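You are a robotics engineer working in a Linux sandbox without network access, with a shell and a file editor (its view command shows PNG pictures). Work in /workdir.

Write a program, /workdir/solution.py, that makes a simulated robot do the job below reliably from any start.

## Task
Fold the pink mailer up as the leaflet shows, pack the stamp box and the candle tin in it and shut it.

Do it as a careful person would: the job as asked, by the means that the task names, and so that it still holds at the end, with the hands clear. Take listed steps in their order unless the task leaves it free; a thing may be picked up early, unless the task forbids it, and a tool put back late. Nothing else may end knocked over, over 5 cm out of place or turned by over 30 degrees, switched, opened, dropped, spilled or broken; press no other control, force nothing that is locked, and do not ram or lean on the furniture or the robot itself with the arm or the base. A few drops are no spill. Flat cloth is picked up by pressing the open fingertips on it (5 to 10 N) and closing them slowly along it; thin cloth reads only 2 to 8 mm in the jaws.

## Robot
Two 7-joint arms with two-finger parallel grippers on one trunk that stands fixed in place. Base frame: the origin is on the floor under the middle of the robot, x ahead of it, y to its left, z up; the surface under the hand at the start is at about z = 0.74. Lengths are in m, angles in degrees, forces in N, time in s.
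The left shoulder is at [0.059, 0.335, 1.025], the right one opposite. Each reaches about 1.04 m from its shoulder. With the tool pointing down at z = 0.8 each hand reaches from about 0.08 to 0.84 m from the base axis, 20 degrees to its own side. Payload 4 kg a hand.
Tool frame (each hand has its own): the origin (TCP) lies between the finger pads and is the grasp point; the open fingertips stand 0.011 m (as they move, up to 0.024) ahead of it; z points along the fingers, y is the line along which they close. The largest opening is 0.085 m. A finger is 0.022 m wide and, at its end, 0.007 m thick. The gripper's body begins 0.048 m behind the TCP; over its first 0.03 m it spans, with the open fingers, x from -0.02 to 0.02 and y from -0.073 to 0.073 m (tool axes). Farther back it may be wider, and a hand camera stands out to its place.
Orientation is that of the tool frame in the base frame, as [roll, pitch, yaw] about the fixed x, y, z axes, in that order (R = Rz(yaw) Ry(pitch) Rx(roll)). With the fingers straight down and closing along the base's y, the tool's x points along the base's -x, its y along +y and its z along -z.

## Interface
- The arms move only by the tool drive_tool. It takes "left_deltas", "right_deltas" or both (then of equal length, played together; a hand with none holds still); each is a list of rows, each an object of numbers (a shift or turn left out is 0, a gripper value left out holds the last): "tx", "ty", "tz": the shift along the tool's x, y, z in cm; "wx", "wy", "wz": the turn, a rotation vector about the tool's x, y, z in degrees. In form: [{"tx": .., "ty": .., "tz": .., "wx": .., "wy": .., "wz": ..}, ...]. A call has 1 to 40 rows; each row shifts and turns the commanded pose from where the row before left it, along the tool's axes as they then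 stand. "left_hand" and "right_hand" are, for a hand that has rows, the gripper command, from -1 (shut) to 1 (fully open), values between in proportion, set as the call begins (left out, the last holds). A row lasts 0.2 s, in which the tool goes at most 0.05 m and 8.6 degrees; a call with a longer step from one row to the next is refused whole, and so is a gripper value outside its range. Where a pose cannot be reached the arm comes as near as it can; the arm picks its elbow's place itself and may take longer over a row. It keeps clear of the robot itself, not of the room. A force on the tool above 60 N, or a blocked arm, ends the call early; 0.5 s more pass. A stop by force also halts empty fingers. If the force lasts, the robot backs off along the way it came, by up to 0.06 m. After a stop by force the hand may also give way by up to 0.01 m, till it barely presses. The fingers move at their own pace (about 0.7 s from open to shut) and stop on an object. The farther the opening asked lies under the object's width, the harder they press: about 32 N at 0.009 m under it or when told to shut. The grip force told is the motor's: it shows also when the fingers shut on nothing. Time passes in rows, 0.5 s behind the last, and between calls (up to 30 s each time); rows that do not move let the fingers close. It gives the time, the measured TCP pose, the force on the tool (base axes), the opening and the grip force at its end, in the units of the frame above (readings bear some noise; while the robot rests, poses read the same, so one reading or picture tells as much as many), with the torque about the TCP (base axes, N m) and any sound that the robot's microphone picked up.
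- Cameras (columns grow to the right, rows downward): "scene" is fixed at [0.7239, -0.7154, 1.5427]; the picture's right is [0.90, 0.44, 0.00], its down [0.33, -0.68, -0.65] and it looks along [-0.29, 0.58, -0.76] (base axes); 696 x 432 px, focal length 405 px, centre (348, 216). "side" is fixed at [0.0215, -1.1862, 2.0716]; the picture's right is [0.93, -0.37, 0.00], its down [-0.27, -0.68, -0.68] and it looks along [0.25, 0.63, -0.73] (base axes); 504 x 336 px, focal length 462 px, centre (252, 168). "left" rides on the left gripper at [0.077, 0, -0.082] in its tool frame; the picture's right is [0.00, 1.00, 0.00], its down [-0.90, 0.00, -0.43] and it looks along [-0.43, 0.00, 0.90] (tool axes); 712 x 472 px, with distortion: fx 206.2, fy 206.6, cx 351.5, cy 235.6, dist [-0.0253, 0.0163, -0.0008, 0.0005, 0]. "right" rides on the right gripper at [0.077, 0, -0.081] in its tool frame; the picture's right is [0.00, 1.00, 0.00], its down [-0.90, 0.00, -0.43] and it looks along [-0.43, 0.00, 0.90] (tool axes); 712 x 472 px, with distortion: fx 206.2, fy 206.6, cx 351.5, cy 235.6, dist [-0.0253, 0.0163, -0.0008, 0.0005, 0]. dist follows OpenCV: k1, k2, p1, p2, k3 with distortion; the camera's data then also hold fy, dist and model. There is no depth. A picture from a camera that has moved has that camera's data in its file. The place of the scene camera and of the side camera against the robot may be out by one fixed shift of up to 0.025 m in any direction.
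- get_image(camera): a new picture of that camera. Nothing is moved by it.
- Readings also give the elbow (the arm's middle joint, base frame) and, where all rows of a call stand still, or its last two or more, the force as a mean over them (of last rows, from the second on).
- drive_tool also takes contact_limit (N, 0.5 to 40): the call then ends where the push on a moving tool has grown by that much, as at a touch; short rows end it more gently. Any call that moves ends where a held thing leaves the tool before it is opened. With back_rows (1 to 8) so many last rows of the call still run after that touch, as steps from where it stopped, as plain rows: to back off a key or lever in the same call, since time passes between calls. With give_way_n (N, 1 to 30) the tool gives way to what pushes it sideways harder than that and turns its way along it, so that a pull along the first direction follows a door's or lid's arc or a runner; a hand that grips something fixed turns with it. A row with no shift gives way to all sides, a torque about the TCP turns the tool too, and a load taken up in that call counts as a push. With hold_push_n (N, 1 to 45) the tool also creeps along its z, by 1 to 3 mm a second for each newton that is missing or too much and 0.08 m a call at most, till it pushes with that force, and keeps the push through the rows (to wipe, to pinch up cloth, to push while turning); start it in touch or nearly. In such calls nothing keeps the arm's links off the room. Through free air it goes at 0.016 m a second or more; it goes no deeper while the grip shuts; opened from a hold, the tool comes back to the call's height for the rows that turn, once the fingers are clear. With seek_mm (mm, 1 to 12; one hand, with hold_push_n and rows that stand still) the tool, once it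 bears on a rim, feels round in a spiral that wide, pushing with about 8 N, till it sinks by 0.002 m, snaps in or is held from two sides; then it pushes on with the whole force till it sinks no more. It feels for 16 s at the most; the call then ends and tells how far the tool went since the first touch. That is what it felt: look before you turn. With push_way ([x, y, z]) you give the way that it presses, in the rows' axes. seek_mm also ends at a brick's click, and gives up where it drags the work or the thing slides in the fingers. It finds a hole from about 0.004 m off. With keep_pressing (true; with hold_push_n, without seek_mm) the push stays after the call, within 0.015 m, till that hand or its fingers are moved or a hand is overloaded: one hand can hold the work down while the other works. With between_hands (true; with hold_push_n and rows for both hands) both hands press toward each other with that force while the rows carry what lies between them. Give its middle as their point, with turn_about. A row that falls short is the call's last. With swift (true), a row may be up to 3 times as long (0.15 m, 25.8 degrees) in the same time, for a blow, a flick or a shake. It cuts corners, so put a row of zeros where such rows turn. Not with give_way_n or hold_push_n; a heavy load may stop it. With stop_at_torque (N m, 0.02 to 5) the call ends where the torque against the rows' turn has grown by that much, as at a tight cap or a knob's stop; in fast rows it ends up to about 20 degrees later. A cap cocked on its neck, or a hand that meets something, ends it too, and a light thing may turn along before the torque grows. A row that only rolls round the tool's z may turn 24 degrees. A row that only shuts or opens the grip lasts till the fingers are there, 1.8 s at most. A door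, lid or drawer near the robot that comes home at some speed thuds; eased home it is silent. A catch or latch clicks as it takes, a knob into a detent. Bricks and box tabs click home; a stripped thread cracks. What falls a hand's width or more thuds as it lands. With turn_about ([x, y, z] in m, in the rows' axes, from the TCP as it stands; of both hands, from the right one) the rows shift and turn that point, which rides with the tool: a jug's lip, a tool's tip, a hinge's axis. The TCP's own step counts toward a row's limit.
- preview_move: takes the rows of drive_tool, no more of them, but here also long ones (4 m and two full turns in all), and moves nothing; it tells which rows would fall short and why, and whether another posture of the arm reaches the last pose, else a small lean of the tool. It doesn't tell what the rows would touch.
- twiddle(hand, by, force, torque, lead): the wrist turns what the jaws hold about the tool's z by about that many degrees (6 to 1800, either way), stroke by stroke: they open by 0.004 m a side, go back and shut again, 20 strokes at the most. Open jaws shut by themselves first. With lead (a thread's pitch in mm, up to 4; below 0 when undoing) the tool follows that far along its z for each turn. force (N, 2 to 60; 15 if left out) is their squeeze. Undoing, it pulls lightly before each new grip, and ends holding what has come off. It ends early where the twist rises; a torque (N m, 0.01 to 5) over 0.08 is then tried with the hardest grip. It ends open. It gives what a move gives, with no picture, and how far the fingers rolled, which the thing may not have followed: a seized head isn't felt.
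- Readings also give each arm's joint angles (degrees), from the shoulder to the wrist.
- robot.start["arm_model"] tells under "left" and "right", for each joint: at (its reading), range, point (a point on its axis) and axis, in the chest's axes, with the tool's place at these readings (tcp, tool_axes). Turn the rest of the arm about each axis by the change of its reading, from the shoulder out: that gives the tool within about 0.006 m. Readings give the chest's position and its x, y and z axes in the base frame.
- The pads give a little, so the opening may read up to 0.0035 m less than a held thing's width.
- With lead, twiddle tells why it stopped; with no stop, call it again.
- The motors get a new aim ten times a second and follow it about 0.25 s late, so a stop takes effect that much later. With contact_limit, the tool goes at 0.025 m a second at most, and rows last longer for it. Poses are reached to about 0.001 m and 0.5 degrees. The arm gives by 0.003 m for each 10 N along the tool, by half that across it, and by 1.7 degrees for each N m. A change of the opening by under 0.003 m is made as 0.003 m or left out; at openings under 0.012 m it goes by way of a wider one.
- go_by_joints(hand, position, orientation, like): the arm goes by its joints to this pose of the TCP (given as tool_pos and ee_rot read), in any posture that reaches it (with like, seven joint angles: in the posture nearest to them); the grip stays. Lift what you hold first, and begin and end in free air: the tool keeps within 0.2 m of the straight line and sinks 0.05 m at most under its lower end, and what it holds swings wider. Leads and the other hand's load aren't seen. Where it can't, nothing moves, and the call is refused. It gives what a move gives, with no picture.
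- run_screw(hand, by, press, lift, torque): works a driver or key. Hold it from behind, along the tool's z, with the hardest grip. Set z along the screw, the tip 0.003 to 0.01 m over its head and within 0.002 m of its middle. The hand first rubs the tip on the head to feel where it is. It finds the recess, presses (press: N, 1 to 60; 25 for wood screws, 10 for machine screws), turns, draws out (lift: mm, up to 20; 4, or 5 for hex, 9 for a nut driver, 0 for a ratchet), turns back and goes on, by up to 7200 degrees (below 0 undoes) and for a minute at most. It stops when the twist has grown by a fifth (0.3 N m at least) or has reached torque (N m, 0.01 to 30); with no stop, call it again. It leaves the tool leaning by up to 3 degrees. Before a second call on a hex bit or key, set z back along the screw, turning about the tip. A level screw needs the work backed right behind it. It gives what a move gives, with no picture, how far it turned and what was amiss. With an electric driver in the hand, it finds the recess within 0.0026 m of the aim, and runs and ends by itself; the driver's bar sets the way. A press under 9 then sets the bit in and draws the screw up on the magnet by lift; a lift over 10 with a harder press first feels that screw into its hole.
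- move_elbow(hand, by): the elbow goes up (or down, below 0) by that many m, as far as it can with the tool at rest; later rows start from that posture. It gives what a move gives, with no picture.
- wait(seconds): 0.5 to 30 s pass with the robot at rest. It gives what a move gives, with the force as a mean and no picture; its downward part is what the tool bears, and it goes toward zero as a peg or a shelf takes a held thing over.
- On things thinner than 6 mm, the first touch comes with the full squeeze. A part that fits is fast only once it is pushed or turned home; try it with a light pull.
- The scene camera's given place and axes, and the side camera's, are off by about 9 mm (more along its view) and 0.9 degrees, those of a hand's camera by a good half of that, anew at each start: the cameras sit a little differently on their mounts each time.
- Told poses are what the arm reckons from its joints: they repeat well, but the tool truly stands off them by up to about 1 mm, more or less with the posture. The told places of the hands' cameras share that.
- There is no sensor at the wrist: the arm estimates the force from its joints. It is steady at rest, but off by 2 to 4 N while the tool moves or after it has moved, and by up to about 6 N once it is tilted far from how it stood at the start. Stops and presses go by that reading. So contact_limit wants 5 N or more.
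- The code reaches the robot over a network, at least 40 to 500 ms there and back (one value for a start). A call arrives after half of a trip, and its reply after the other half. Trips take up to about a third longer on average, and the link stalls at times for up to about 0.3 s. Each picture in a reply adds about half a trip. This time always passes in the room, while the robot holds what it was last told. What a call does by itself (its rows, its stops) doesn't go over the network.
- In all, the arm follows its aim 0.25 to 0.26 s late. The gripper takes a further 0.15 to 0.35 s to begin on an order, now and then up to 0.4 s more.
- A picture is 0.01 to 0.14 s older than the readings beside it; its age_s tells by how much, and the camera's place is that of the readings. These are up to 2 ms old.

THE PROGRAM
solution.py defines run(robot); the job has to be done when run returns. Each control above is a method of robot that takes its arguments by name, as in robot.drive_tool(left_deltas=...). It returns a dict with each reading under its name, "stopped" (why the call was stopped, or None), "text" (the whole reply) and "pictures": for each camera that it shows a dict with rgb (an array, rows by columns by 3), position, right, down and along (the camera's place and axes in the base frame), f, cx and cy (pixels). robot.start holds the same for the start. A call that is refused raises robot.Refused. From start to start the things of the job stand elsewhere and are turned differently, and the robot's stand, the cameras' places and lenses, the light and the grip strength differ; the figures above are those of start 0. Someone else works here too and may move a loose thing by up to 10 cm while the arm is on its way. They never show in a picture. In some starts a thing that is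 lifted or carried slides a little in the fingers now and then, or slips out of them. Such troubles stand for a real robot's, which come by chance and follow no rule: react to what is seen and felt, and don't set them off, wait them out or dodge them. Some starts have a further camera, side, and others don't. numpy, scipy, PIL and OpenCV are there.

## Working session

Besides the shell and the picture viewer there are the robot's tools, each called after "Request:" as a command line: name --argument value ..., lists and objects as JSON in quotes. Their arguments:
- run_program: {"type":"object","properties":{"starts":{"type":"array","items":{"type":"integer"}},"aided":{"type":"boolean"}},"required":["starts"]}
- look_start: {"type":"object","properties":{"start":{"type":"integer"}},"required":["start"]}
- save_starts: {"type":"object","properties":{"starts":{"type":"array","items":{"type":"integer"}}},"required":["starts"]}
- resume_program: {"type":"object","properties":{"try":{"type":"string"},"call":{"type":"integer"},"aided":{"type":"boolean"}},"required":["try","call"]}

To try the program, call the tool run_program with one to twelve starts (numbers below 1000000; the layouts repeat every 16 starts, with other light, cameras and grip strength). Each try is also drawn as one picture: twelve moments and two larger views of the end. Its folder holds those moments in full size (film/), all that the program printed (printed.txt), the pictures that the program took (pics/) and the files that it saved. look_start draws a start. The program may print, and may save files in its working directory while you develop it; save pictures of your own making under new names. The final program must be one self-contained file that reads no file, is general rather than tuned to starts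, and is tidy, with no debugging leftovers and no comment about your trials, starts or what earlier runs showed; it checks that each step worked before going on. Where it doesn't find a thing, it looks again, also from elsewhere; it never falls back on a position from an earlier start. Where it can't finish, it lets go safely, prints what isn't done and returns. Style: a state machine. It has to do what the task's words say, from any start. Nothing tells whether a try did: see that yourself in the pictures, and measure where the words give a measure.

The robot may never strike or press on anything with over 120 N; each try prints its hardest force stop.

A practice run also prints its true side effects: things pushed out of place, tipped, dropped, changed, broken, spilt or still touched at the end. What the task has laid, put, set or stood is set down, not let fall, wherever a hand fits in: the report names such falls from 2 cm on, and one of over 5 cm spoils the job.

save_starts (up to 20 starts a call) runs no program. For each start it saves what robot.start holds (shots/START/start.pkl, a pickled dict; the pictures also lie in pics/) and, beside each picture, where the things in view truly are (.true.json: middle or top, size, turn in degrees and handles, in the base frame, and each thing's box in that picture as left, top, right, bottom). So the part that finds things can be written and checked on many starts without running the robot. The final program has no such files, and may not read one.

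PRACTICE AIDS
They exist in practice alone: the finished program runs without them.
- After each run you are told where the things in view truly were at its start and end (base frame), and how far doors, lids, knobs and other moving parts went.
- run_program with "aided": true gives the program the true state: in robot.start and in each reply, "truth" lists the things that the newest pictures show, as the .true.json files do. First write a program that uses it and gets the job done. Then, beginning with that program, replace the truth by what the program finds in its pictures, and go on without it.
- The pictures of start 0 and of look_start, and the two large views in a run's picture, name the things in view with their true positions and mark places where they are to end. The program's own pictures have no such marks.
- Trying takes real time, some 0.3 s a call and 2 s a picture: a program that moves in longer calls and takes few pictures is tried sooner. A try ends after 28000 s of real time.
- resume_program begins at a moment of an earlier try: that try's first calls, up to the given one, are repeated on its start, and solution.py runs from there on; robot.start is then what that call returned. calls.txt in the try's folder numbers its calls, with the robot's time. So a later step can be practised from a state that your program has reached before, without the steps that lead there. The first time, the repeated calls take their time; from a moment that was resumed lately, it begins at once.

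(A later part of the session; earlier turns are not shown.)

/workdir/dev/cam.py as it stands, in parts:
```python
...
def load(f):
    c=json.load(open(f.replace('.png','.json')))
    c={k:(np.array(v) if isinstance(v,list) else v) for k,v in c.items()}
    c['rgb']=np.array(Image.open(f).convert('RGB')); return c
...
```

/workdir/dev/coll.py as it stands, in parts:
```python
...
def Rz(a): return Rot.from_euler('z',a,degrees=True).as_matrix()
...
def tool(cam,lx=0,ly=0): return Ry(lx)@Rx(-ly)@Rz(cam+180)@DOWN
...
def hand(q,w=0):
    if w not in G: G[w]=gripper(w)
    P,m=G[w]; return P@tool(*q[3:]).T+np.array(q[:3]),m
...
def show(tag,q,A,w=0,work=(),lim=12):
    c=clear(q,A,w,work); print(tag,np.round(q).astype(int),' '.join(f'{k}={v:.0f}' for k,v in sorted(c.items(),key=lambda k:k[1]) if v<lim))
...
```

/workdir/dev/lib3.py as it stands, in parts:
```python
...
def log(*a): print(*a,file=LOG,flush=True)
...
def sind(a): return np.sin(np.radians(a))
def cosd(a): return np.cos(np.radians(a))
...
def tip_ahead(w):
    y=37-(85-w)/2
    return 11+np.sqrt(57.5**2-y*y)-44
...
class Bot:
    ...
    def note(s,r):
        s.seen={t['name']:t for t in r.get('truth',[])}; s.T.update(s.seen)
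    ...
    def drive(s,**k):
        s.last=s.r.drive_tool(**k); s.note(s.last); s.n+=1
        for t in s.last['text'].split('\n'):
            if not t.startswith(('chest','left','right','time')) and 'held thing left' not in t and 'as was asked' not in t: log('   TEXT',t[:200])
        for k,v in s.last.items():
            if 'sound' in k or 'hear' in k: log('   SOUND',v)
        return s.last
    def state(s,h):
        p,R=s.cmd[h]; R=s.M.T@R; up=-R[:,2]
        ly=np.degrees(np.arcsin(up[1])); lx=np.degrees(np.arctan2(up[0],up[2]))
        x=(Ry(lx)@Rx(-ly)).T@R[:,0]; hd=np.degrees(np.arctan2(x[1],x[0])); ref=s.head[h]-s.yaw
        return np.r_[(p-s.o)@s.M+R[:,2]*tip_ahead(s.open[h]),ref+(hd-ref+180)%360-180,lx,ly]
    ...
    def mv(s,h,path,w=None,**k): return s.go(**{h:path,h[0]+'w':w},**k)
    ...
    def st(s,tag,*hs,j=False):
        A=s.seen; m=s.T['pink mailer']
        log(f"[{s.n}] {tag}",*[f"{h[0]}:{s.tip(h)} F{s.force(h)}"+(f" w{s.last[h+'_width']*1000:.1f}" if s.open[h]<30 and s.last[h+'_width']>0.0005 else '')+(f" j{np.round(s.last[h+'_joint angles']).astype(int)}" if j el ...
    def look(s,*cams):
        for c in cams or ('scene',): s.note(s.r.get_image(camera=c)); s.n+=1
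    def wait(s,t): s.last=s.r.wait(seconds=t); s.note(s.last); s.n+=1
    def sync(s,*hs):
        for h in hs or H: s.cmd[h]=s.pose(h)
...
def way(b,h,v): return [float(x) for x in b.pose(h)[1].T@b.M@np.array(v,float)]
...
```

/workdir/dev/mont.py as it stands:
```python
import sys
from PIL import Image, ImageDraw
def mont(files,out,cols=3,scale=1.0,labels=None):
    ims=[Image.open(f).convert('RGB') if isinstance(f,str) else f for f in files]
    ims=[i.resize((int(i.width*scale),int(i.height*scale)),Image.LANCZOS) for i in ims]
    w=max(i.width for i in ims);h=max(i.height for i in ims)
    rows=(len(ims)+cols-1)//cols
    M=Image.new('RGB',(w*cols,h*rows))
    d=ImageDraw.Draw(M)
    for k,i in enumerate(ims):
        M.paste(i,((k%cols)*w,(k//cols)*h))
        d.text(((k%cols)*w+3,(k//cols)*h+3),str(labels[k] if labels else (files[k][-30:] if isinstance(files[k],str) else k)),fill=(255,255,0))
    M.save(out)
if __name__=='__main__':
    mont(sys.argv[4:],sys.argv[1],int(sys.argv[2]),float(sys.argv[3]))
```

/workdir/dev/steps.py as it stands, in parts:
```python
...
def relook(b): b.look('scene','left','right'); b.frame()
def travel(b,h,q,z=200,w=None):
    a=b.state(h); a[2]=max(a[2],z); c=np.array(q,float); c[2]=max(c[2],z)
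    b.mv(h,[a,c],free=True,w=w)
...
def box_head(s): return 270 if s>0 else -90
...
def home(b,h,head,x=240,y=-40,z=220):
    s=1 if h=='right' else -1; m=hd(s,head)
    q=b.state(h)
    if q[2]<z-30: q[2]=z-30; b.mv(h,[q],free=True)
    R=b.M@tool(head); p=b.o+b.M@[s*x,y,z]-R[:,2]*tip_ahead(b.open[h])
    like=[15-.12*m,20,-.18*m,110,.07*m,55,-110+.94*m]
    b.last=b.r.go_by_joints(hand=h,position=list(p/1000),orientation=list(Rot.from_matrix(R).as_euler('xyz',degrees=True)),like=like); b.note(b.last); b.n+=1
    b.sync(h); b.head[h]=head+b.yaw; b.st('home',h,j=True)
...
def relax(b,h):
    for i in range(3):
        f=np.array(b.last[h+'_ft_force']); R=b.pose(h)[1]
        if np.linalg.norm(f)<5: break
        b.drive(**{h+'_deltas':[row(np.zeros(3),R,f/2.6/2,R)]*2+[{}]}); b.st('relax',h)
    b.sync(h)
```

```bash
cd /workdir; dev/l 260 | grep -v drift
```

```text
/workdir/runs/032_start7
[3] ready l:[-145.1    0.3  -10.6] F[ 3.4 -3.7 33.9] j[ -3  49 -16 109 -33  23 -65] r:[90.7 24.4  9.6] F[ 5.4 -5.8 38.5] w9.6 j[ 21  46 -28 122 107  40  40] | B=88 lfe=91 rfe=90 lbe=92 rbe=89 ro=90 rt=85 li=22 ri=95 | at [-0. -0.] -91.0 
[4] relax r:[90.9 23.6  9.3] F[-2.6  5.7 10.2] w9.3 | B=88 lfe=91 rfe=89 lbe=92 rbe=89 ro=90 rt=86 li=22 ri=94 | at [-0. -0.] -91.0 
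[5] relax r:[90.8 23.3  9.7] F[-2.3  4.2  5. ] w9.3 | B=88 lfe=91 rfe=89 lbe=92 rbe=89 ro=90 rt=86 li=22 ri=94 | at [-0. -0.] -91.0 
[6] relax r:[90.9 23.1  9.8] F[-2.6  2.6  1.2] w9.3 | B=88 lfe=91 rfe=89 lbe=92 rbe=89 ro=90 rt=86 li=22 ri=94 | at [-0. -0.] -91.0 
[10] home l:[-240.   -39.8  220. ] F[ 0.4 -0.8 -0.6] j[-22  25 -51  99  21  67 146] | F=90 B=89 lfe=91 rfe=90 lbe=92 rbe=89 ro=90 rt=86 ri=94 | at [-0.  0.] -91.0 
[15] hooked l:[-154.1   -4.5   37.9] F[-1.9 -1.2 -0.1] | lfe=91 rfe=90 lbe=92 rbe=90 ro=90 lt=9 rt=86 li=70 ri=94 | at [1. 0.] -91.0 
[17] pinched l:[-162.8   -4.5   33.9] F[ 2.  -0.9  0.2] w2.9 j[ -1  45 -37 102  36  45 127] | lfe=91 rfe=89 lbe=92 rbe=89 lo=4 ro=90 lt=10 rt=86 li=75 ri=94 | at [-0.  0.] -91.0 
[18] 30 l:[-153.6   -4.5   69. ] F[ 0.3 -0.7 -2.1] w2.9 | lfe=91 rfe=90 lbe=92 rbe=90 lo=28 ro=90 lt=6 rt=86 li=54 ri=94 | at [-0.  0.] -91.0 2
[19] 60 l:[-128.    -4.8   94.6] F[-0.4 -0.6 -0.6] w2.9 | lfe=91 rfe=90 lbe=92 rbe=90 lo=58 ro=90 rt=86 li=30 ri=94 | at [-0. -1.] -91.0 2
[20] 88 l:[-96.7  -4.9 103.7] F[-2.2 -1.6 -2.3] w2.9 | lfe=91 rfe=90 lbe=92 rbe=90 lo=85 ro=90 lt=-3 rt=86 li=6 ri=94 | at [-0. -1.] -91.0 2
[26] side up | F=90 B=89 rfe=89 rbe=89 ro=90 rt=86 li=28 ri=95 | at [-0. -1.] -91.0 
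[28] b l:[-124.    23.8  111.5] F[-0.3 -2.2 -1. ] | B=89 rfe=90 lbe=92 rbe=89 lo=76 ro=90 lt=3 rt=86 li=36 ri=95 | at [-0.  0.] -91.0 
[29] 90 l:[-74.5  24.1  72. ] F[ 0.1 -1.4  0.1] | lfe=91 rfe=90 lbe=92 rbe=90 lo=90 ro=90 lt=13 rt=86 li=85 ri=95 | at [ 1. -1.] -91.0 
[30] down l:[-74.2  24.   29.8] F[ 0.7 -2.   2. ] | B=89 lfe=91 rfe=90 lbe=91 rbe=89 lo=89 ro=90 lt=10 rt=86 li=128 ri=95 | at [-0. -1.] -91.0 
[31] w34 l:[-79.5  23.7  27.4] F[ 2.9 -1.8 -1.5] | B=89 lfe=90 rfe=89 lbe=90 rbe=89 lo=90 ro=90 lt=10 rt=86 li=140 ri=95 | at [-0. -1.] -91.0 
[32] w22 l:[-83.8  23.5  27.5] F[ 6.  -2.  -0.6] w24.3 | B=89 lfe=90 rfe=89 lbe=90 rbe=89 lo=90 ro=90 lt=23 rt=86 li=135 ri=95 | at [-2. -1.] -91.0 
[35] shut l:[-90.2  23.9  25.3] F[ 3.1 -0.9  0.6] w9.6 | lfe=90 rfe=89 lbe=90 rbe=89 lo=90 ro=90 lt=57 rt=86 li=122 ri=95 | at [-0. -1.] -91.0 
[36] press l:[-89.7  26.2  14.1] F[-2.3 -8.7 36.4] w9.6 | lfe=90 rfe=89 lbe=90 rbe=89 lo=90 ro=90 lt=76 rt=85 li=104 ri=95 | at [-0.  0.] -91.0 
   TEXT heard: click
   SOUND click
[37] press l:[-89.4  26.3  12. ] F[ -3.6 -10.3  41.3] w9.6 | lfe=89 rfe=89 lbe=89 rbe=89 lo=90 ro=90 lt=90 rt=85 li=91 ri=95 | at [ 1. -1.] -91.0 
[38] relax l:[-90.7  23.9  11.9] F[3.8 0.6 8.7] w9.6 | lfe=89 rfe=89 lbe=89 rbe=89 lo=90 ro=90 lt=90 rt=85 li=90 ri=95 | at [-1. -2.] -91.0 
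[39] relax l:[-90.7  23.1  11.8] F[1.9 0.7 4.8] w9.3 | lfe=89 rfe=89 lbe=89 rbe=89 lo=90 ro=90 lt=90 rt=85 li=90 ri=95 | at [-1. -2.] -90.0 
[40] relax l:[-90.6  22.7  11.8] F[ 1.8 -0.1  1.2] w9.3 | lfe=89 rfe=89 lbe=89 rbe=89 lo=90 ro=90 lt=90 rt=85 li=90 ri=95 | at [-1. -2.] -90.0 
[44] open l:[-90.2  21.7  12.6] F[1.3 0.3 2.6] | lfe=89 rfe=89 lbe=89 rbe=89 lo=90 ro=90 lt=89 rt=85 li=90 ri=95 | at [-0. -3.] -90.0 
[46] open r:[90.6 23.  10. ] F[-1.5 -0.9  1.7] | F=90 B=89 lfe=89 rfe=89 rbe=89 ro=90 lt=89 rt=84 li=90 ri=96 | at [ 1. -1.] -91.0 
[51] off | lfe=89 rfe=89 rbe=89 lo=90 ro=90 lt=89 rt=84 li=90 ri=96 | at [0. 0.] -91.0 
```

```bash
cd /workdir; tail -3 runs/032_start7/calls.txt; ls runs/032_start7/pics | tail -8; python3 dev/mont.py dev/m.png 2 1 $(ls runs/032_start7/pics/*.png | tail -3) runs/032_start7/film/11*; ls dev/*.png pics
```

```text
342 565.9 s get_image
343 566.1 s get_image
344 566.2 s get_image
390_right.json
390_right.png
396_scene.json
396_scene.png
397_left.json
397_left.png
398_right.json
398_right.png
dev/m.png
dev/m2.png

pics:
```

View /workdir/dev/m.png

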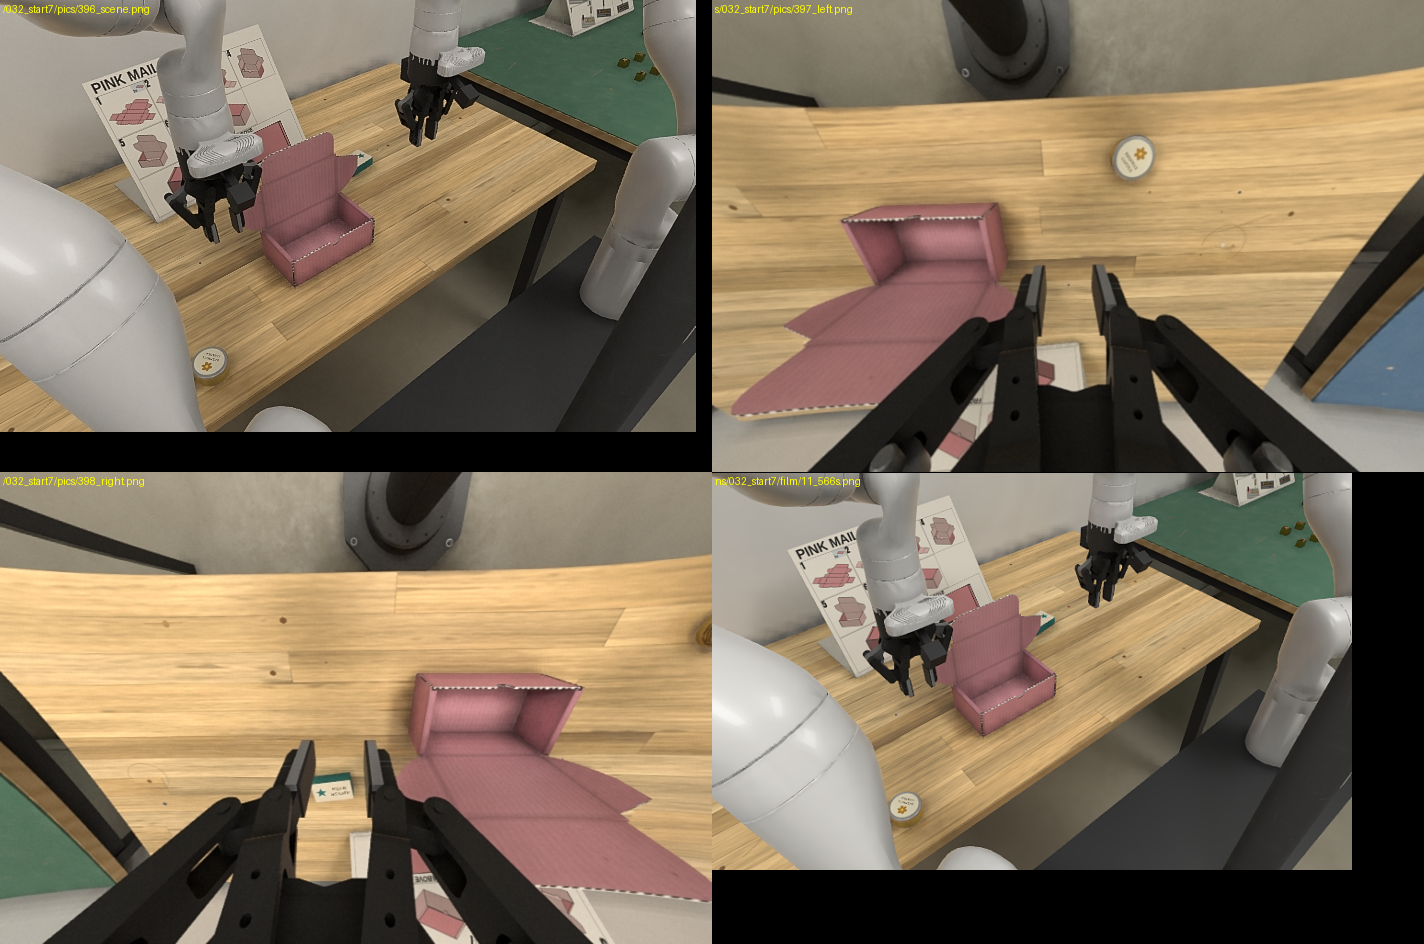

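```bash
cd /workdir; cat > /tmp/a.py <<'E'
import sys; sys.path.insert(0,'dev')
from coll import *
A=dict(F=90,B=89,lo=90,ro=90,lt=90,rt=90,li=90,ri=90,lfe=90,rfe=90,lbe=90,rbe=90)
for w in (48,56,64):
    P,m=hand((0,0,0,270,0,0),w); print(w,[(z,round(abs(P[abs(P[:,2]-z)<2.5,0]).max())) for z in (5,20,30,40,45,50,55,60,70)])
for X in (22,28,33):
  for z in (8,12,16):
    show('stamp',(X,4,z,270,0,0),A,56,lim=15)
for X in (22,28,33):
  for z in (12,16,20):
    show('tin',(X,0,z,270,0,0),A,64,lim=15)
for ly in (-10,-20): show('tin',(28,4,14,270,0,ly),A,64,lim=25)
E
python3 /tmp/a.py; python3 - <<'E'
import json
for t in json.load(open('/workdir/shots/7/pics/000_scene.true.json')) if True else []:
    if 'wall' not in str(t) and 'ear' not in str(t)[:40]: print(t)
E
```

```text
48 [(5, 31), (20, 32), (30, 39), (40, 48), (45, 55), (50, 56), (55, 57), (60, 58), (70, 60)]
56 [(5, 35), (20, 36), (30, 43), (40, 52), (45, 59), (50, 60), (55, 60), (60, 62), (70, 63)]
64 [(5, 39), (20, 40), (30, 47), (40, 56), (45, 63), (50, 64), (55, 64), (60, 65), (70, 66)]
stamp [ 22   4   8 270   0   0] ri=3 rt=3 Lid=4 T=7 rbe=8 ro=9 rfe=10
stamp [ 22   4  12 270   0   0] ri=3 rt=4 Lid=4 T=7 rbe=9 ro=10 rfe=12
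stamp [ 22   4  16 270   0   0] ri=4 Lid=4 rt=5 T=7 ro=11 rbe=11 rfe=14
stamp [ 28   4   8 270   0   0] ri=-1 rt=0 rbe=2 ro=3 Lid=4 rfe=6 T=7
stamp [ 28   4  12 270   0   0] ri=-1 rt=0 ro=4 Lid=4 rbe=4 T=7 rfe=8
stamp [ 28   4  16 270   0   0] ri=-1 rt=0 Lid=4 ro=5 rbe=7 T=7 rfe=10
stamp [ 33   4   8 270   0   0] ro=-1 ri=-1 rt=-1 rbe=0 rfe=3 Lid=4 T=7
stamp [ 33   4  12 270   0   0] ri=-1 ro=-1 rt=-1 rbe=1 Lid=4 rfe=5 T=7
stamp [ 33   4  16 270   0   0] ri=-1 rt=-0 ro=0 rbe=4 Lid=4 T=7 rfe=7
tin [ 22   0  12 270   0   0] ri=-1 rt=1 Lid=3 ro=6 rfe=7 rbe=7 T=11
tin [ 22   0  16 270   0   0] ri=0 rt=1 Lid=3 ro=7 rfe=10 rbe=10 T=10
tin [ 22   0  20 270   0   0] rt=2 Lid=2 ri=3 T=6 ro=8 rfe=12 rbe=12
tin [ 28   0  12 270   0   0] rt=-1 ri=-0 ro=0 Lid=3 rfe=4 rbe=4 T=11
tin [ 28   0  16 270   0   0] ri=-0 rt=-0 ro=1 Lid=3 rfe=6 rbe=6 T=10
tin [ 28   0  20 270   0   0] rt=-1 ri=-0 Lid=2 ro=3 T=6 rfe=8 rbe=8
tin [ 33   0  12 270   0   0] ri=-1 ro=-1 rt=1 rfe=1 rbe=1 Lid=3 T=11
tin [ 33   0  16 270   0   0] ri=-1 ro=-1 rt=0 Lid=3 rfe=3 rbe=3 T=10
tin [ 33   0  20 270   0   0] ri=-1 rt=-1 ro=-1 Lid=2 rfe=5 rbe=5 T=6
tin [ 28   4  14 270   0 -10] rt=-1 ri=-0 ro=0 rfe=1 rbe=7 Lid=7 T=16
tin [ 28   4  14 270   0 -20] rt=-1 rfe=-1 ri=-0 ro=-0 rbe=10 F=14
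time_s
things
```

```bash
cd /workdir; python3 - <<'E'
import json
for t in json.load(open('/workdir/shots/7/pics/000_scene.true.json'))['things']:
    if t['name'] in('stamp box','candle tin','pink mailer','pink mailer inside','pink mailer lid','pink mailer tuck flap','pink mailer left lid wing') or 'leaf' in t['name']: print(t)
E
cat dev/kin.py | head -60
```

```text
{'name': 'pink mailer', 'centre': [0.481, 0.04, 0.741], 'size': [0.186, 0.103, 0.003], 'yaw': -74.0, 'tilt': 0, 'foot_top_z': [0.74, 0.743], 'box': [246, 224, 350, 305]}
{'name': 'stamp box', 'centre': [0.653, -0.24, 0.751], 'size': [0.075, 0.048, 0.022], 'yaw': 98.0, 'tilt': 0, 'foot_top_z': [0.74, 0.762], 'box': [337, 149, 373, 178]}
{'name': 'pink mailer inside', 'top': [0.485, 0.042, 0.743], 'size': [0.142, 0.076], 'yaw': -74.0}
{'name': 'candle tin', 'centre': [0.374, 0.282, 0.753], 'size': [0.056, 0.056, 0.027], 'yaw': 38.0, 'tilt': 0, 'foot_top_z': [0.74, 0.767], 'box': [191, 346, 230, 386]}
{'name': 'pink mailer left lid wing', 'centre': [0.609, 0.187, 0.741], 'handles': [[0.612, 0.212, 0.741]], 'moves': 'turns', 'axis': [0.96, 0.28, 0.0], 'pivot': [0.614, 0.165, 0.741], 'now': 0.0, 'shut_open': [90.0, 0.0], 'box': [178, 243, 225, 271]}
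{'name': 'pink mailer lid', 'centre': [0.639, 0.087, 0.741], 'moves': 'turns', 'axis': [0.28, -0.96, 0.0], 'pivot': [0.591, 0.073, 0.741], 'now': -0.0, 'shut_open': [90.0, 0.0], 'box': [190, 199, 281, 262]}
{'name': 'pink mailer tuck flap', 'centre': [0.713, 0.109, 0.741], 'handles': [[0.732, 0.114, 0.741]], 'moves': 'turns', 'axis': [0.28, -0.96, 0.0], 'pivot': [0.686, 0.101, 0.741], 'now': -0.0, 'shut_open': [90.0, 0.0], 'box': [177, 193, 245, 241]}
import numpy as np,pickle
from scipy.spatial.transform import Rotation as Rot
from scipy.optimize import least_squares
AM=pickle.load(open('/workdir/shots/0/start.pkl','rb'))['arm_model']; CH=np.array([0,0,1.025])
def fk(h,q,pts=False):
    m=AM[h]; R=np.eye(3); t=np.zeros(3); P=[];A=[]
    for i in range(7):
        a=np.array(m['axis'][i]); a/=np.linalg.norm(a); p=np.array(m['point'][i])
        P.append(R@p+t+CH); A.append(R@a)
        Q=Rot.from_rotvec(a*np.radians(q[i]-m['at'][i])).as_matrix()
        t=t+R@(p-Q@p); R=R@Q
    p=R@np.array(m['tcp'])+t+CH; T=R@np.array(m['tool_axes']).T
    return (p,T,np.array(P),np.array(A)) if pts else (p,T)
def ik(h,p,R,q0,w=0.002,ref=None):
    lim=np.array(AM[h]['range']); ref=np.array(q0 if ref is None else ref,float)
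    def f(q):
        a,T=fk(h,q); return np.r_[(a-p)*10,Rot.from_matrix(R.T@T).as_rotvec()*3,np.radians(q-ref)*w]
    s=least_squares(f,np.clip(q0,lim[:,0]+.1,lim[:,1]-.1),bounds=(lim[:,0],lim[:,1])); return s.x,np.linalg.norm(s.fun[:6])
```

```bash
cd /workdir; cat > /tmp/b.py <<'E'
import sys; sys.path.insert(0,'dev')
from coll import *; from kin import *
np.set_printoptions(precision=0,suppress=True,linewidth=200)
print(AM['left']['range'],AM['right']['range'])
def base(q,x0=485,y0=0):
    M=Rz(-90); R=M@tool(*q[3:]); p=np.array([x0,y0,740])+M@np.array(q[:3])-R[:,2]*24; return p/1000,R
rng=np.random.default_rng(0)
def sols(h,q):
    out=[]
    for k in range(14):
        q0=np.r_[rng.uniform(-40,40),30,rng.uniform(-40,40),100,rng.uniform(-170,170),rng.uniform(-100,100),rng.uniform(-170,170)]
        ref=q0.copy(); ref[2]=0
        s,e=ik(h,*base(q),q0,ref=ref)
        if e<.01: out.append(s)
    return out
for h,s in (('right',1),('left',-1)):
  for hd in (180,310):
    q=(s*60,51,195,hd if s>0 else 180-hd,s*90,0)
    print(h,q)
    for x in sols(h,q)[:6]: print('   ',x,fk(h,x,True)[2][3]*1000)
E
python3 /tmp/b.py
```

```text
[[-175.0, 175.0], [-126.0, 126.0], [-175.0, 175.0], [2.0, 145.0], [-175.0, 175.0], [-117.0, 117.0], [-175.0, 175.0]] [[-175.0, 175.0], [-126.0, 126.0], [-175.0, 175.0], [2.0, 145.0], [-175.0, 175.0], [-117.0, 117.0], [-175.0, 175.0]]
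right (60, 51, 195, 180, 90, 0)
    [-30.  69. -37.  97. -62.  65. 151.] [ 395. -533. 1179.]
    [ -3.  61.   7.  98.  94. -98. -20.] [ 428. -357. 1228.]
    [-11.  61.  -5.  98.  99. -89. -21.] [ 421. -404. 1227.]
    [-46. 106. -90.  97.  18.  40.  87.] [ 332. -633.  918.]
    [-14.  62.  -9.  98. -78.  86. 158.] [ 418. -424. 1225.]
    [-10.  61.  -3.  98.  99. -91. -21.] [ 422. -396. 1228.]
right (60, 51, 195, 310, 90, 0)
    [-10.  61.  -4.  98. -81.  90. -71.] [ 422. -401. 1228.]
    [-46.  95. -78.  97. 173. -39.  58.] [ 346. -637.  991.]
    [-20.  63. -19.  98. -74.  79. -74.] [ 411. -462. 1215.]
    [-13.  62.  -9.  98. 101. -86. 108.] [ 419. -422. 1225.]
    [-38.  77. -52.  97. 132. -53.  91.] [ 377. -588. 1124.]
    [-13.  62.  -8.  98. 101. -87. 108.] [ 419. -419. 1226.]
left (-60, 51, 195, 0, -90, 0)
    [-13.  62.  -8.  98. 101. -87. -22.] [ 419.  416. 1226.]
    [ -46.  100.  -84.   97. -175.  -39.  -82.] [339. 638. 956.]
    [-22.  64. -23.  98. -71.  75. 155.] [ 408.  479. 1209.]
    [-35.  73. -46.  97. 125. -58. -34.] [ 385.  566. 1150.]
    [-11.  61.  -5.  98. -81.  89. 159.] [ 421.  404. 1228.]
    [-30.  69. -36.  97. 117. -65. -29.] [ 396.  529. 1182.]
left (-60, 51, 195, -130, -90, 0)
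    [-14.  62. -10.  98. -78.  85. -72.] [ 418.  425. 1225.]
    [-13.  62.  -8.  98. -79.  87. -72.] [ 419.  416. 1226.]
    [ -46.  100.  -84.   97. -175.  -39.   48.] [339. 638. 956.]
    [-11.  61.  -6.  98. -80.  88. -71.] [ 421.  409. 1227.]
    [-31.  70. -38.  97. -61.  64. -80.] [ 394.  537. 1176.]
    [-20.  63. -19.  97. 107. -78. 106.] [ 411.  464. 1215.]
```

```bash
cd /workdir; cat >> dev/steps.py <<'E'
def jump(b,h,q,like):
    R=b.M@tool(*q[3:]); p=b.o+b.M@np.array(q[:3],float)-R[:,2]*tip_ahead(b.open[h])
    b.last=b.r.go_by_joints(hand=h,position=list(p/1000),orientation=list(Rot.from_matrix(R).as_euler('xyz',degrees=True)),like=like); b.note(b.last); b.n+=1
    b.sync(h); b.head[h]=q[3]+b.yaw; b.st('jump',h,j=True)
def item(b,name):
    t=b.T[name]; return (np.array(t['centre'])*1000-b.o)@b.M,t['yaw']-b.yaw
def pack(b,s,name,W,X,zt):
    h=hand(s); c,yaw=item(b,name); bh=box_head(s)
    head=bh if name=='candle tin' else bh+(yaw-bh+90)%180-90
    if s>0 and head>300: head-=180
    L=(Rz(head-bh)@[0,-12,0])[:2]; L=(Rz(head-bh)@[0,-12,0])[:2]
    travel(b,h,(*c[:2],130,head,*L),130,w=W+24); b.mv(h,[(*c[:2],zt,head,*L)],free=True)
    b.mv(h,[(*c[:2],zt,head,*L)]*5,w=W-4); b.open[h]=W; b.st('grip',h); log(b.last[h+'_width'],b.last[h+'_grip_force'])
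    b.mv(h,[(*c[:2],zt+85,head,*L),(s*170,-5,zt+85,bh,0,-12),(X,4,zt+85,bh,0,-12)]); b.mv(h,[(X,4,zt+12,bh,0,-12)],step=20,free=True)
    b.mv(h,[(X,4,zt-2,bh,0,-12)],step=3,contact_limit=5); b.st('set',h); q=b.state(h)
    b.mv(h,[q]*4,w=W+7); b.mv(h,[(X,-5,120,bh,0,-12)],step=25,free=True); b.look(h); log(item(b,name))
def shove(b,s,x0,x1):
    h=hand(s); bh=box_head(s); Q=lambda x,z:(x,4,z,bh,0,-12)
    b.mv(h,[Q(x0,100)]*3,w=0); b.mv(h,[Q(x0,12)],step=25,free=True); b.mv(h,[Q(x1,12)],step=8); b.mv(h,[Q(x1-6,12),Q(x1-6,120)],step=25,free=True)
def wall_hold(b,s,y=-15):
    h=hand(s); Q=lambda z:(s*90,y-(z-36)*.3,z,box_head(s),0,-25)
    travel(b,h,Q(110),130,w=28); b.mv(h,[Q(38)],step=25,free=True); b.mv(h,[Q(38)]*5,w=0)
    b.drive(**{h+'_deltas':[{}]*4},hold_push_n=12,push_way=way(b,h,(0,0,-1)),keep_pressing=True); b.sync(h); b.st('wall hold',h)
def wall_let(b,s):
    h=hand(s); relax(b,h); q=b.state(h); b.mv(h,[q]*4,w=28); b.mv(h,[q+[0,-25,90,0,0,0]],step=25,free=True)
SIDE=[-11,61,-5,98,99,-89,-21]
def flap_fold(b,s,top=125):
    h=hand(s); Q=lambda a,x=55,r=32:(s*x,52.5-r*sind(a),164.3+r*cosd(a),hd(s,180+a),s*90,0)
    jump(b,h,Q(0,200),SIDE); b.mv(h,[Q(0,120)],w=30,free=True); b.mv(h,[Q(0)],step=20,free=True); b.mv(h,[Q(0)]*5,w=0); b.st('flap pinch',h,j=True)
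    b.mv(h,[Q(a) for a in range(0,top+1,25)]); b.st('flap',h,j=True)
    b.mv(h,[Q(a) for a in (100,80,65)]); b.mv(h,[Q(65)]*4,w=30); b.mv(h,[Q(65,170)],free=True); b.look('scene',h); b.st('flap done')
def wing(b,s,w=46,end=18):
    h=hand(s); Q=lambda x,y,w=w:(s*x,y+w/2,125,hd(s,180),s*90,0)       # y = front pad's face
    b.mv(h,[Q(190,72)],w=w,free=True); b.mv(h,[Q(120,72)],free=True)
    A=lambda a:Q(82+40*cosd(a)+1.3*sind(a),52.5+6.5-40*sind(a))
    b.mv(h,[A(a) for a in (0,15,30,45)],step=10); b.st('45',h,j=True); b.mv(h,[A(a) for a in (60,75,90)],step=10); b.st('90',h)
    b.mv(h,[Q(62,60-w),Q(48,57-w)],step=10); b.st('in',h)
    for ww in (30,end): b.mv(h,[Q(48,55-ww,ww)]*3,w=ww); b.st(f'w{ww}',h)
    b.wait(8); b.look('scene',h); b.st('held',h)
    b.mv(h,[Q(48,57-w)]*4,w=w); b.mv(h,[Q(100,60-w),Q(190,60-w)],step=20,free=True); b.look('scene',h); b.st('wing done')
E
dev/mk <<'E'
b.open={'left':30,'right':30}; b.head={'left':-180,'right':180}
pack(b,1,'stamp box',48,15,10); shove(b,1,-25,16); travel(b,'right',(240,-40,200,270,0,0)); b.look('scene'); log(item(b,'stamp box'))
pack(b,-1,'candle tin',56,-19,14); log(item(b,'stamp box')); relook(b)
wall_hold(b,-1); relook(b)
flap_fold(b,1); wing(b,1)
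home(b,'right',270); wall_let(b,-1); relook(b); wall_hold(b,1); 
b.mv('left',[(-240,-40,200,-90,0,0)],free=True); jump(b,'left',(-200,60,195,0,-90,0),SIDE); wing(b,-1)
E
```

```text
(no output)
```

Request:
resume_program --try "runs/032_start7" --call 344 --aided true

```text
start 7: the program crashed; ended at 617 s after 38 calls; force stops 0; side effects: order box left side is still touched; order box left inner is still touched; picture: runs/033_start7/film.png
truly, at the start (base frame, m): pink mailer middle [0.481, 0.04, 0.741], turned -74.0 degrees; stamp box middle [0.653, -0.24, 0.751], turned 98.0 degrees; pink mailer inside top [0.485, 0.042, 0.743], turned -74.0 degrees; candle tin middle [0.374, 0.282, 0.753], turned 38.0 degrees; pink mailer left inner wall middle [0.426, 0.226, 0.741], turned to -0.0 degrees (shut 90.0, open 0.0); pink mailer left wall top middle [0.436, 0.194, 0.741], turned to -0.0 degrees (shut 90.0, open 0.0); pink mailer left back ear middle [0.527, 0.171, 0.741], turned to 0.0 degrees (shut 90.0, open 0.0); pink mailer left outer wall middle [0.446, 0.16, 0.741], turned to -0.0 degrees (shut 90.0, open 0.0); pink mailer left lid wing middle [0.609, 0.187, 0.741], turned to 0.0 degrees (shut 90.0, open 0.0); pink mailer left front ear middle [0.371, 0.126, 0.741], turned to -0.0 degrees (shut 90.0, open 0.0); pink mailer back wall middle [0.56, 0.064, 0.741], turned to -0.0 degrees (shut 90.0, open 0.0); pink mailer lid middle [0.639, 0.087, 0.741], turned to -0.0 degrees (shut 90.0, open 0.0); pink mailer tuck flap middle [0.713, 0.109, 0.741], turned to -0.0 degrees (shut 90.0, open 0.0); pink mailer front wall middle [0.401, 0.017, 0.741], turned to 0.0 degrees (shut 90.0, open 0.0)
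truly, at the end (base frame, m): pink mailer middle [0.509, 0.047, 0.741], turned -129.0 degrees; stamp box middle [0.487, -0.084, 0.751], turned -177.0 degrees; pink mailer inside top [0.512, 0.045, 0.743], turned -129.0 degrees; candle tin middle [0.486, 0.008, 0.756], turned 39.0 degrees; pink mailer left wall top middle [0.566, 0.117, 0.805], turned to 88.6 degrees (shut 90.0, open 0.0); pink mailer left front ear middle [0.544, 0.136, 0.772], turned to 89.5 degrees (shut 90.0, open 0.0); pink mailer left inner wall middle [0.564, 0.115, 0.774], turned to 91.8 degrees (shut 90.0, open 0.0); pink mailer left outer wall middle [0.568, 0.12, 0.773], turned to 90.0 degrees (shut 90.0, open 0.0); pink mailer left back ear middle [0.588, 0.099, 0.771], turned to 89.5 degrees (shut 90.0, open 0.0); pink mailer left lid wing middle [0.615, 0.097, 0.854], turned to 0.2 degrees (shut 90.0, open 0.0); pink mailer front wall middle [0.469, 0.08, 0.773], turned to 89.7 degrees (shut 90.0, open 0.0); pink mailer back wall middle [0.549, 0.015, 0.773], turned to 90.4 degrees (shut 90.0, open 0.0); pink mailer lid middle [0.549, 0.015, 0.854], turned to -0.5 degrees (shut 90.0, open 0.0); pink mailer tuck flap middle [0.549, 0.015, 0.932], turned to 0.1 degrees (shut 90.0, open 0.0); pink mailer right inner wall middle [0.455, -0.02, 0.774], turned to 92.2 degrees (shut 90.0, open 0.0); pink mailer right wall top middle [0.452, -0.023, 0.805], turned to 87.1 degrees (shut 90.0, open 0.0)
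truly, parts that move: pink mailer left inner wall turns from 90 (shut) to 0 (open) degrees: -0 at the start, -0 to 139.8 on the way, 91.8 at the end; pink mailer left wall top turns from 90 (shut) to 0 (open) degrees: -0 at the start, -3.5 to 90.5 on the way, 88.6 at the end; pink mailer left back ear turns from 90 (shut) to 0 (open) degrees: 0 at the start, 0 to 91.7 on the way, 89.5 at the end; pink mailer left outer wall turns from 90 (shut) to 0 (open) degrees: -0 at the start, -1.1 to 90.5 on the way, 90 at the end; pink mailer left lid wing turns from 90 (shut) to 0 (open) degrees: 0 at the start, 0 to 0.2 on the way, 0.2 at the end; pink mailer left front ear turns from 90 (shut) to 0 (open) degrees: -0 at the start, -0 to 90.8 on the way, 89.5 at the end; pink mailer back wall turns from 90 (shut) to 0 (open) degrees: -0 at the start, -0 to 91 on the way, 90.4 at the end; pink mailer lid turns from 90 (shut) to 0 (open) degrees: -0 at the start, -0.6 to 1.8 on the way, -0.5 at the end
solution.py:337: UserWarning: Gimbal lock detected. Setting third angle to zero since it is not possible to uniquely determine all angles.
  flap_fold(b,1); wing(b,1)
Traceback (most recent call last):
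  File "solution.py", line 337, in run
    flap_fold(b,1); wing(b,1)
    ~~~~~~~~~^^^^^
  File "solution.py", line 319, in flap_fold
    jump(b,h,Q(0,200),SIDE); b.mv(h,[Q(0,120)],w=30,free=True); b.mv(h,[Q(0)],step=20,free=True); b.mv(h,[Q(0)]*5,w=0); b.st('flap pinch',h,j=True)
    ~~~~^^^^^^^^^^^^^^^^^^^
  File "solution.py", line 293, in jump
    b.last=b.r.go_by_joints(hand=h,position=list(p/1000),orientation=list(Rot.from_matrix(R).as_euler('xyz',degrees=True)),like=like); b.note(b.last); b.n+=1
           ~~~~~~~~~~~~~~~~^^^^^^^^^^^^^^^^^^^^^^^^^^^^^^^^^^^^^^^^^^^^^^^^^^^^^^^^^^^^^^^^^^^^^^^^^^^^^^^^^^^^^^^^^^^^^^^^^^^^^^^^^^
Refused: it found no way there; nothing moved
```

```bash
cd /workdir; dev/l 300 | grep -v drift | sed -E 's/ (l|r)(fe|be|o|t|i)=[0-9]+//g'
```

```text
/workdir/runs/033_start7
[3] ready l:[-199.3  -58.6  200.3] F[0.7 0.5 0. ] j[-26  35 -72 102  35  70 126] r:[199.5 -58.7 199.5] F[-1.4 -0.9  1.2] j[-29  33 -72 103  34  69 126] | | at [0. 0.] -91.0 
[6] grip r:[227.9 171.8  10.9] F[-1.   0.3  3.2] | B=89 | at [0. 0.] -91.0 
0.0477 7.1
[9] set r:[15.6  3.7 17.8] F[-1.   0.4  0.4] | F=90 B=91 | at [-148.  -46.] -114.0 
(array([15.3,  5.2, 11. ]), np.float64(269.73468233161236))
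(array([52.2,  7.7, 11. ]), np.float64(-86.26531766838762))
[21] grip l:[-290.1 -113.3   15.1] F[-0.8 -1.1  0.3] | F=90 B=91 | at [-190.  -47.] -113.0 
0.055 17.9
[24] set l:[-19.4   5.   28.4] F[-1.1 -1.2  1.4] | F=90 B=90 | at [-60.  24.] -130.0 
(array([-17.7,  -0.2,  16. ]), np.float64(129.73468233161236))
(array([74.3,  4. , 11. ]), np.float64(-86.26531766838762))
[34] wall hold l:[-90.2 -14.9  37.1] F[ 0.6 -4.8 10.6] w9.6 | F=90 B=90 | at [-0.  1.] -129.0 
           ~~~~~~~~~~~~^^
Refused: it found no way there; nothing moved
```

```bash
cd /workdir; python3 - <<'E'
s=open('dev/steps.py').read()
s=s.replace("(s*170,-5,zt+85,bh,0,-12)","(s*240,-30,zt+85,bh,0,-12),(s*100,-10,zt+85,bh,0,-12)")
s=s.replace("hd(s,180+a),s*90,0)","hd(s,a),s*90,0)").replace("jump(b,h,Q(0,200),SIDE);","home(b,h,hd(s,0),x=260,y=0,z=240); b.mv(h,[Q(0,200)],free=True);")
s=s.replace("b.mv(h,[Q(190,72)],w=w,free=True)","b.mv(h,[Q(190,72)+np.array([0,0,60,0,0,0]),Q(190,72)],w=w,free=True)")
open('dev/steps.py','w').write(s)
E
dev/mk <<'E'
b.open={'left':30,'right':30}; b.head={'left':-180,'right':180}
pack(b,1,'stamp box',48,15,10); shove(b,1,-25,16); travel(b,'right',(240,-40,200,270,0,0)); b.look('scene'); log(item(b,'stamp box'))
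pack(b,-1,'candle tin',56,-19,14); log(item(b,'stamp box')); relook(b)
wall_hold(b,-1); relook(b)
flap_fold(b,1); wing(b,1)
b.mv('right',[(240,-40,220,180,0,0),(240,-40,200,270,0,0)],free=True); wall_let(b,-1); relook(b); wall_hold(b,1); 
b.mv('left',[(-240,-40,200,-90,0,0),(-240,0,220,0,0,0)],free=True); wing(b,-1)
E
```

```text
(no output)
```

Request:
resume_program --try "runs/032_start7" --call 344 --aided true

```text
start 7: the program ran to its end; ended at 723 s after 89 calls; force stops 0; side effects: order box right side is still touched; order box right inner is still touched; picture: runs/034_start7/film.png
truly, at the start (base frame, m): pink mailer middle [0.481, 0.04, 0.741], turned -74.0 degrees; stamp box middle [0.653, -0.24, 0.751], turned 98.0 degrees; pink mailer inside top [0.485, 0.042, 0.743], turned -74.0 degrees; candle tin middle [0.374, 0.282, 0.753], turned 38.0 degrees; pink mailer left inner wall middle [0.426, 0.226, 0.741], turned to -0.0 degrees (shut 90.0, open 0.0); pink mailer left wall top middle [0.436, 0.194, 0.741], turned to -0.0 degrees (shut 90.0, open 0.0); pink mailer left back ear middle [0.527, 0.171, 0.741], turned to 0.0 degrees (shut 90.0, open 0.0); pink mailer left outer wall middle [0.446, 0.16, 0.741], turned to -0.0 degrees (shut 90.0, open 0.0); pink mailer left lid wing middle [0.609, 0.187, 0.741], turned to 0.0 degrees (shut 90.0, open 0.0); pink mailer left front ear middle [0.371, 0.126, 0.741], turned to -0.0 degrees (shut 90.0, open 0.0); pink mailer back wall middle [0.56, 0.064, 0.741], turned to -0.0 degrees (shut 90.0, open 0.0); pink mailer lid middle [0.639, 0.087, 0.741], turned to -0.0 degrees (shut 90.0, open 0.0); pink mailer tuck flap middle [0.713, 0.109, 0.741], turned to -0.0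 degrees (shut 90.0, open 0.0); pink mailer front wall middle [0.401, 0.017, 0.741], turned to 0.0 degrees (shut 90.0, open 0.0)
truly, at the end (base frame, m): pink mailer middle [0.484, -0.011, 0.741], turned -91.0 degrees; stamp box middle [0.488, -0.057, 0.754], turned 178.0 degrees; pink mailer inside top [0.488, -0.011, 0.743], turned -91.0 degrees; candle tin middle [0.49, 0.015, 0.756], turned 37.0 degrees; pink mailer right wall top middle [0.482, -0.101, 0.805], turned to 83.4 degrees (shut 90.0, open 0.0); pink mailer right front ear middle [0.453, -0.1, 0.772], turned to 89.5 degrees (shut 90.0, open 0.0); pink mailer right inner wall middle [0.482, -0.098, 0.775], turned to 97.0 degrees (shut 90.0, open 0.0); pink mailer right outer wall middle [0.482, -0.104, 0.773], turned to 89.7 degrees (shut 90.0, open 0.0); pink mailer right lid wing middle [0.51, -0.092, 0.854], turned to 91.9 degrees (shut 90.0, open 0.0); pink mailer front wall middle [0.432, -0.01, 0.773], turned to 89.7 degrees (shut 90.0, open 0.0); pink mailer back wall middle [0.535, -0.011, 0.773], turned to 90.6 degrees (shut 90.0, open 0.0); pink mailer lid middle [0.534, -0.011, 0.854], turned to -0.2 degrees (shut 90.0, open 0.0); pink mailer left lid wing middle [0.513, 0.07, 0.854], turned to 91.8 degrees (shut 90.0, open 0.0); pink mailer left wall top middle [0.485, 0.08, 0.805], turned to 87.7 degrees (shut 90.0, open 0.0); pink mailer left outer wall middle [0.485, 0.083, 0.773], turned to 89.6 degrees (shut 90.0, open 0.0); pink mailer tuck flap middle [0.509, -0.011, 0.917], turned to 62.0 degrees (shut 90.0, open 0.0)
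truly, parts that move: pink mailer left inner wall turns from 90 (shut) to 0 (open) degrees: -0 at the start, -0 to 91.7 on the way, 91.7 at the end; pink mailer left wall top turns from 90 (shut) to 0 (open) degrees: -0 at the start, -0 to 89.2 on the way, 87.7 at the end; pink mailer left back ear turns from 90 (shut) to 0 (open) degrees: 0 at the start, 0 to 89.5 on the way, 89.5 at the end; pink mailer left outer wall turns from 90 (shut) to 0 (open) degrees: -0 at the start, -0 to 90.3 on the way, 89.6 at the end; pink mailer left lid wing turns from 90 (shut) to 0 (open) degrees: 0 at the start, 0 to 153.8 on the way, 91.8 at the end; pink mailer left front ear turns from 90 (shut) to 0 (open) degrees: -0 at the start, -0 to 89.8 on the way, 89.4 at the end; pink mailer back wall turns from 90 (shut) to 0 (open) degrees: -0 at the start, -0 to 91.2 on the way, 90.6 at the end; pink mailer lid turns from 90 (shut) to 0 (open) degrees: -0 at the start, -0.4 to 4.5 on the way, -0.2 at the end
```

```bash
cd /workdir; dev/l 300 | grep -v drift | sed -E 's/ (l|r)(fe|be|o|t|i)=[0-9]+//g'
```

```text
/workdir/runs/034_start7
[3] ready l:[-199.4  -58.8  200.2] F[0.7 0.5 0. ] j[-26  35 -72 102  35  70 126] r:[199.5 -59.1 199.8] F[-1.4 -0.9  1.2] j[-29  33 -72 103  34  69 126] | F=90 B=89 | at [ 0. -0.] -91.0 
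[6] grip r:[228.3 171.9  11.7] F[-1.1  1.5  1.7] | F=90 B=89 | at [ 0. -0.] -91.0 
0.0477 7.2
[9] set r:[15.4  4.3 14.9] F[-0.8 -1.7  0.6] | F=90 B=89 | at [ 0. -0.] -91.0 
(array([15.3,  5. , 14. ]), np.float64(270.7038827025594))
(array([53.3,  5.5, 14. ]), np.float64(268.7038827025594))
[21] grip l:[-289.9 -113.9   14.7] F[-0.1 -0.5 -0.3] | F=90 B=89 | at [ 7. -0.] -91.0 
0.055 17.8
[24] set l:[-18.9   3.6  17.5] F[-0.7 -1.3  0.1] | F=90 B=89 | at [ 7. -0.] -91.0 
(array([-22.7,   4.5,  16. ]), np.float64(127.7038827025594))
(array([49.4,  3.4, 14. ]), np.float64(268.7038827025594))
[34] wall hold l:[-89.5 -14.6  37.8] F[-1.4 -4.  12.4] w9.6 | F=90 B=89 | at [-0.  1.] -91.0 
[39] home r:[259.8  -0.1 240.5] F[-1.2 -2.1  0.5] j[ 18  18  14  94  -4  69 -94] | F=90 B=89 | at [-0.  0.] -91.0 
[43] flap pinch r:[ 54.7  53.  196. ] F[ 0.7 -0.5  1.7] w2.9 j[-17  62 -13  99 -77  83 -22] | F=90 B=90 | at [-0.  0.] -91.0 
[44] flap r:[ 55.   26.3 146.1] F[-1.3 -2.7  0.5] w3.2 j[-25  70 -24 101 -69  72 108] | F=90 Lid=2 T=123 rw=-16 | at [-0.  1.] -90.0 
[49] flap done | F=90 B=90 T=62 rw=-3 | at [1. 1.] -91.0 
[52] 45 r:[112.3  54.  125. ] F[ 3.1  0.5 -0.4] j[-36  78 -34  92 -54  68 152] | F=90 B=91 Lid=4 rw=36 | at [1. 0.] -91.0 1
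[53] 90 r:[ 84.4  42.  125.6] F[4.6 0.4 0.9] | F=90 B=91 Lid=2 rw=86 | at [1. 0.] -91.0 1
[54] in r:[ 48.8  33.7 125.2] F[ 2.8 -2.5  0.8] | F=90 T=62 rw=131 | at [1. 1.] -91.0 
[55] w30 r:[ 48.8  39.7 124.9] F[ 2.3 -0.7  1.8] | F=90 T=62 rw=140 | at [1. 1.] -91.0 
[56] w18 r:[ 48.3  45.8 125. ] F[1.6 1.4 0.8] w18.9 | F=90 T=62 rw=154 | at [1. 1.] -91.0 
[59] held r:[ 48.3  45.8 125. ] F[1.8 1.4 0.8] w18.9 | F=90 T=62 rw=154 | at [1. 1.] -91.0 
[63] wing done | F=90 B=90 rw=92 | at [1. 1.] -91.0 
[65] relax l:[-89.4 -15.3  32.5] F[1.1 0.4 1.8] w9.6 | F=90 B=90 T=62 | at [ 0. -1.] -91.0 
[74] wall hold r:[ 89.1 -15.1  38.2] F[ 0.7 -2.2 13.2] w9.6 | F=90 B=90 T=62 rw=92 | at [-1.  0.] -91.0 
[78] 45 l:[-112.6   54.4  125. ] F[-0.4  2.9 -1.9] j[-48 103 -75  90   0  48 109] | F=90 B=91 Lid=4 T=62 lw=34 rw=92 | at [-2. -1.] -90.0 
[79] 90 l:[-84.4  42.1 124.9] F[-2.1  1.8 -0.7] | F=90 B=91 Lid=2 T=62 lw=87 rw=92 | at [-1.  0.] -91.0 1
[80] in l:[-48.7  34.1 125.3] F[-0.4  1.1 -0.3] | F=90 B=91 T=62 lw=131 rw=92 | at [-1.  0.] -91.0 
[81] w30 l:[-49.3  40.1 125.6] F[ 1.6  1.1 -0.4] | F=90 B=90 T=62 lw=140 rw=92 | at [-1.  1.] -91.0 
[82] w18 l:[-49.2  46.1 125.9] F[ 1.3  1.7 -1.1] w18.9 | F=90 B=89 T=62 lw=154 rw=92 | at [-1.  1.] -91.0 
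[85] held l:[-49.2  46.  125.9] F[ 1.   0.9 -1.1] w18.9 | F=90 T=62 lw=154 rw=92 | at [-1.  1.] -91.0 
[89] wing done | F=90 B=91 T=62 lw=92 rw=92 | at [-1.  1.] -91.0 
```

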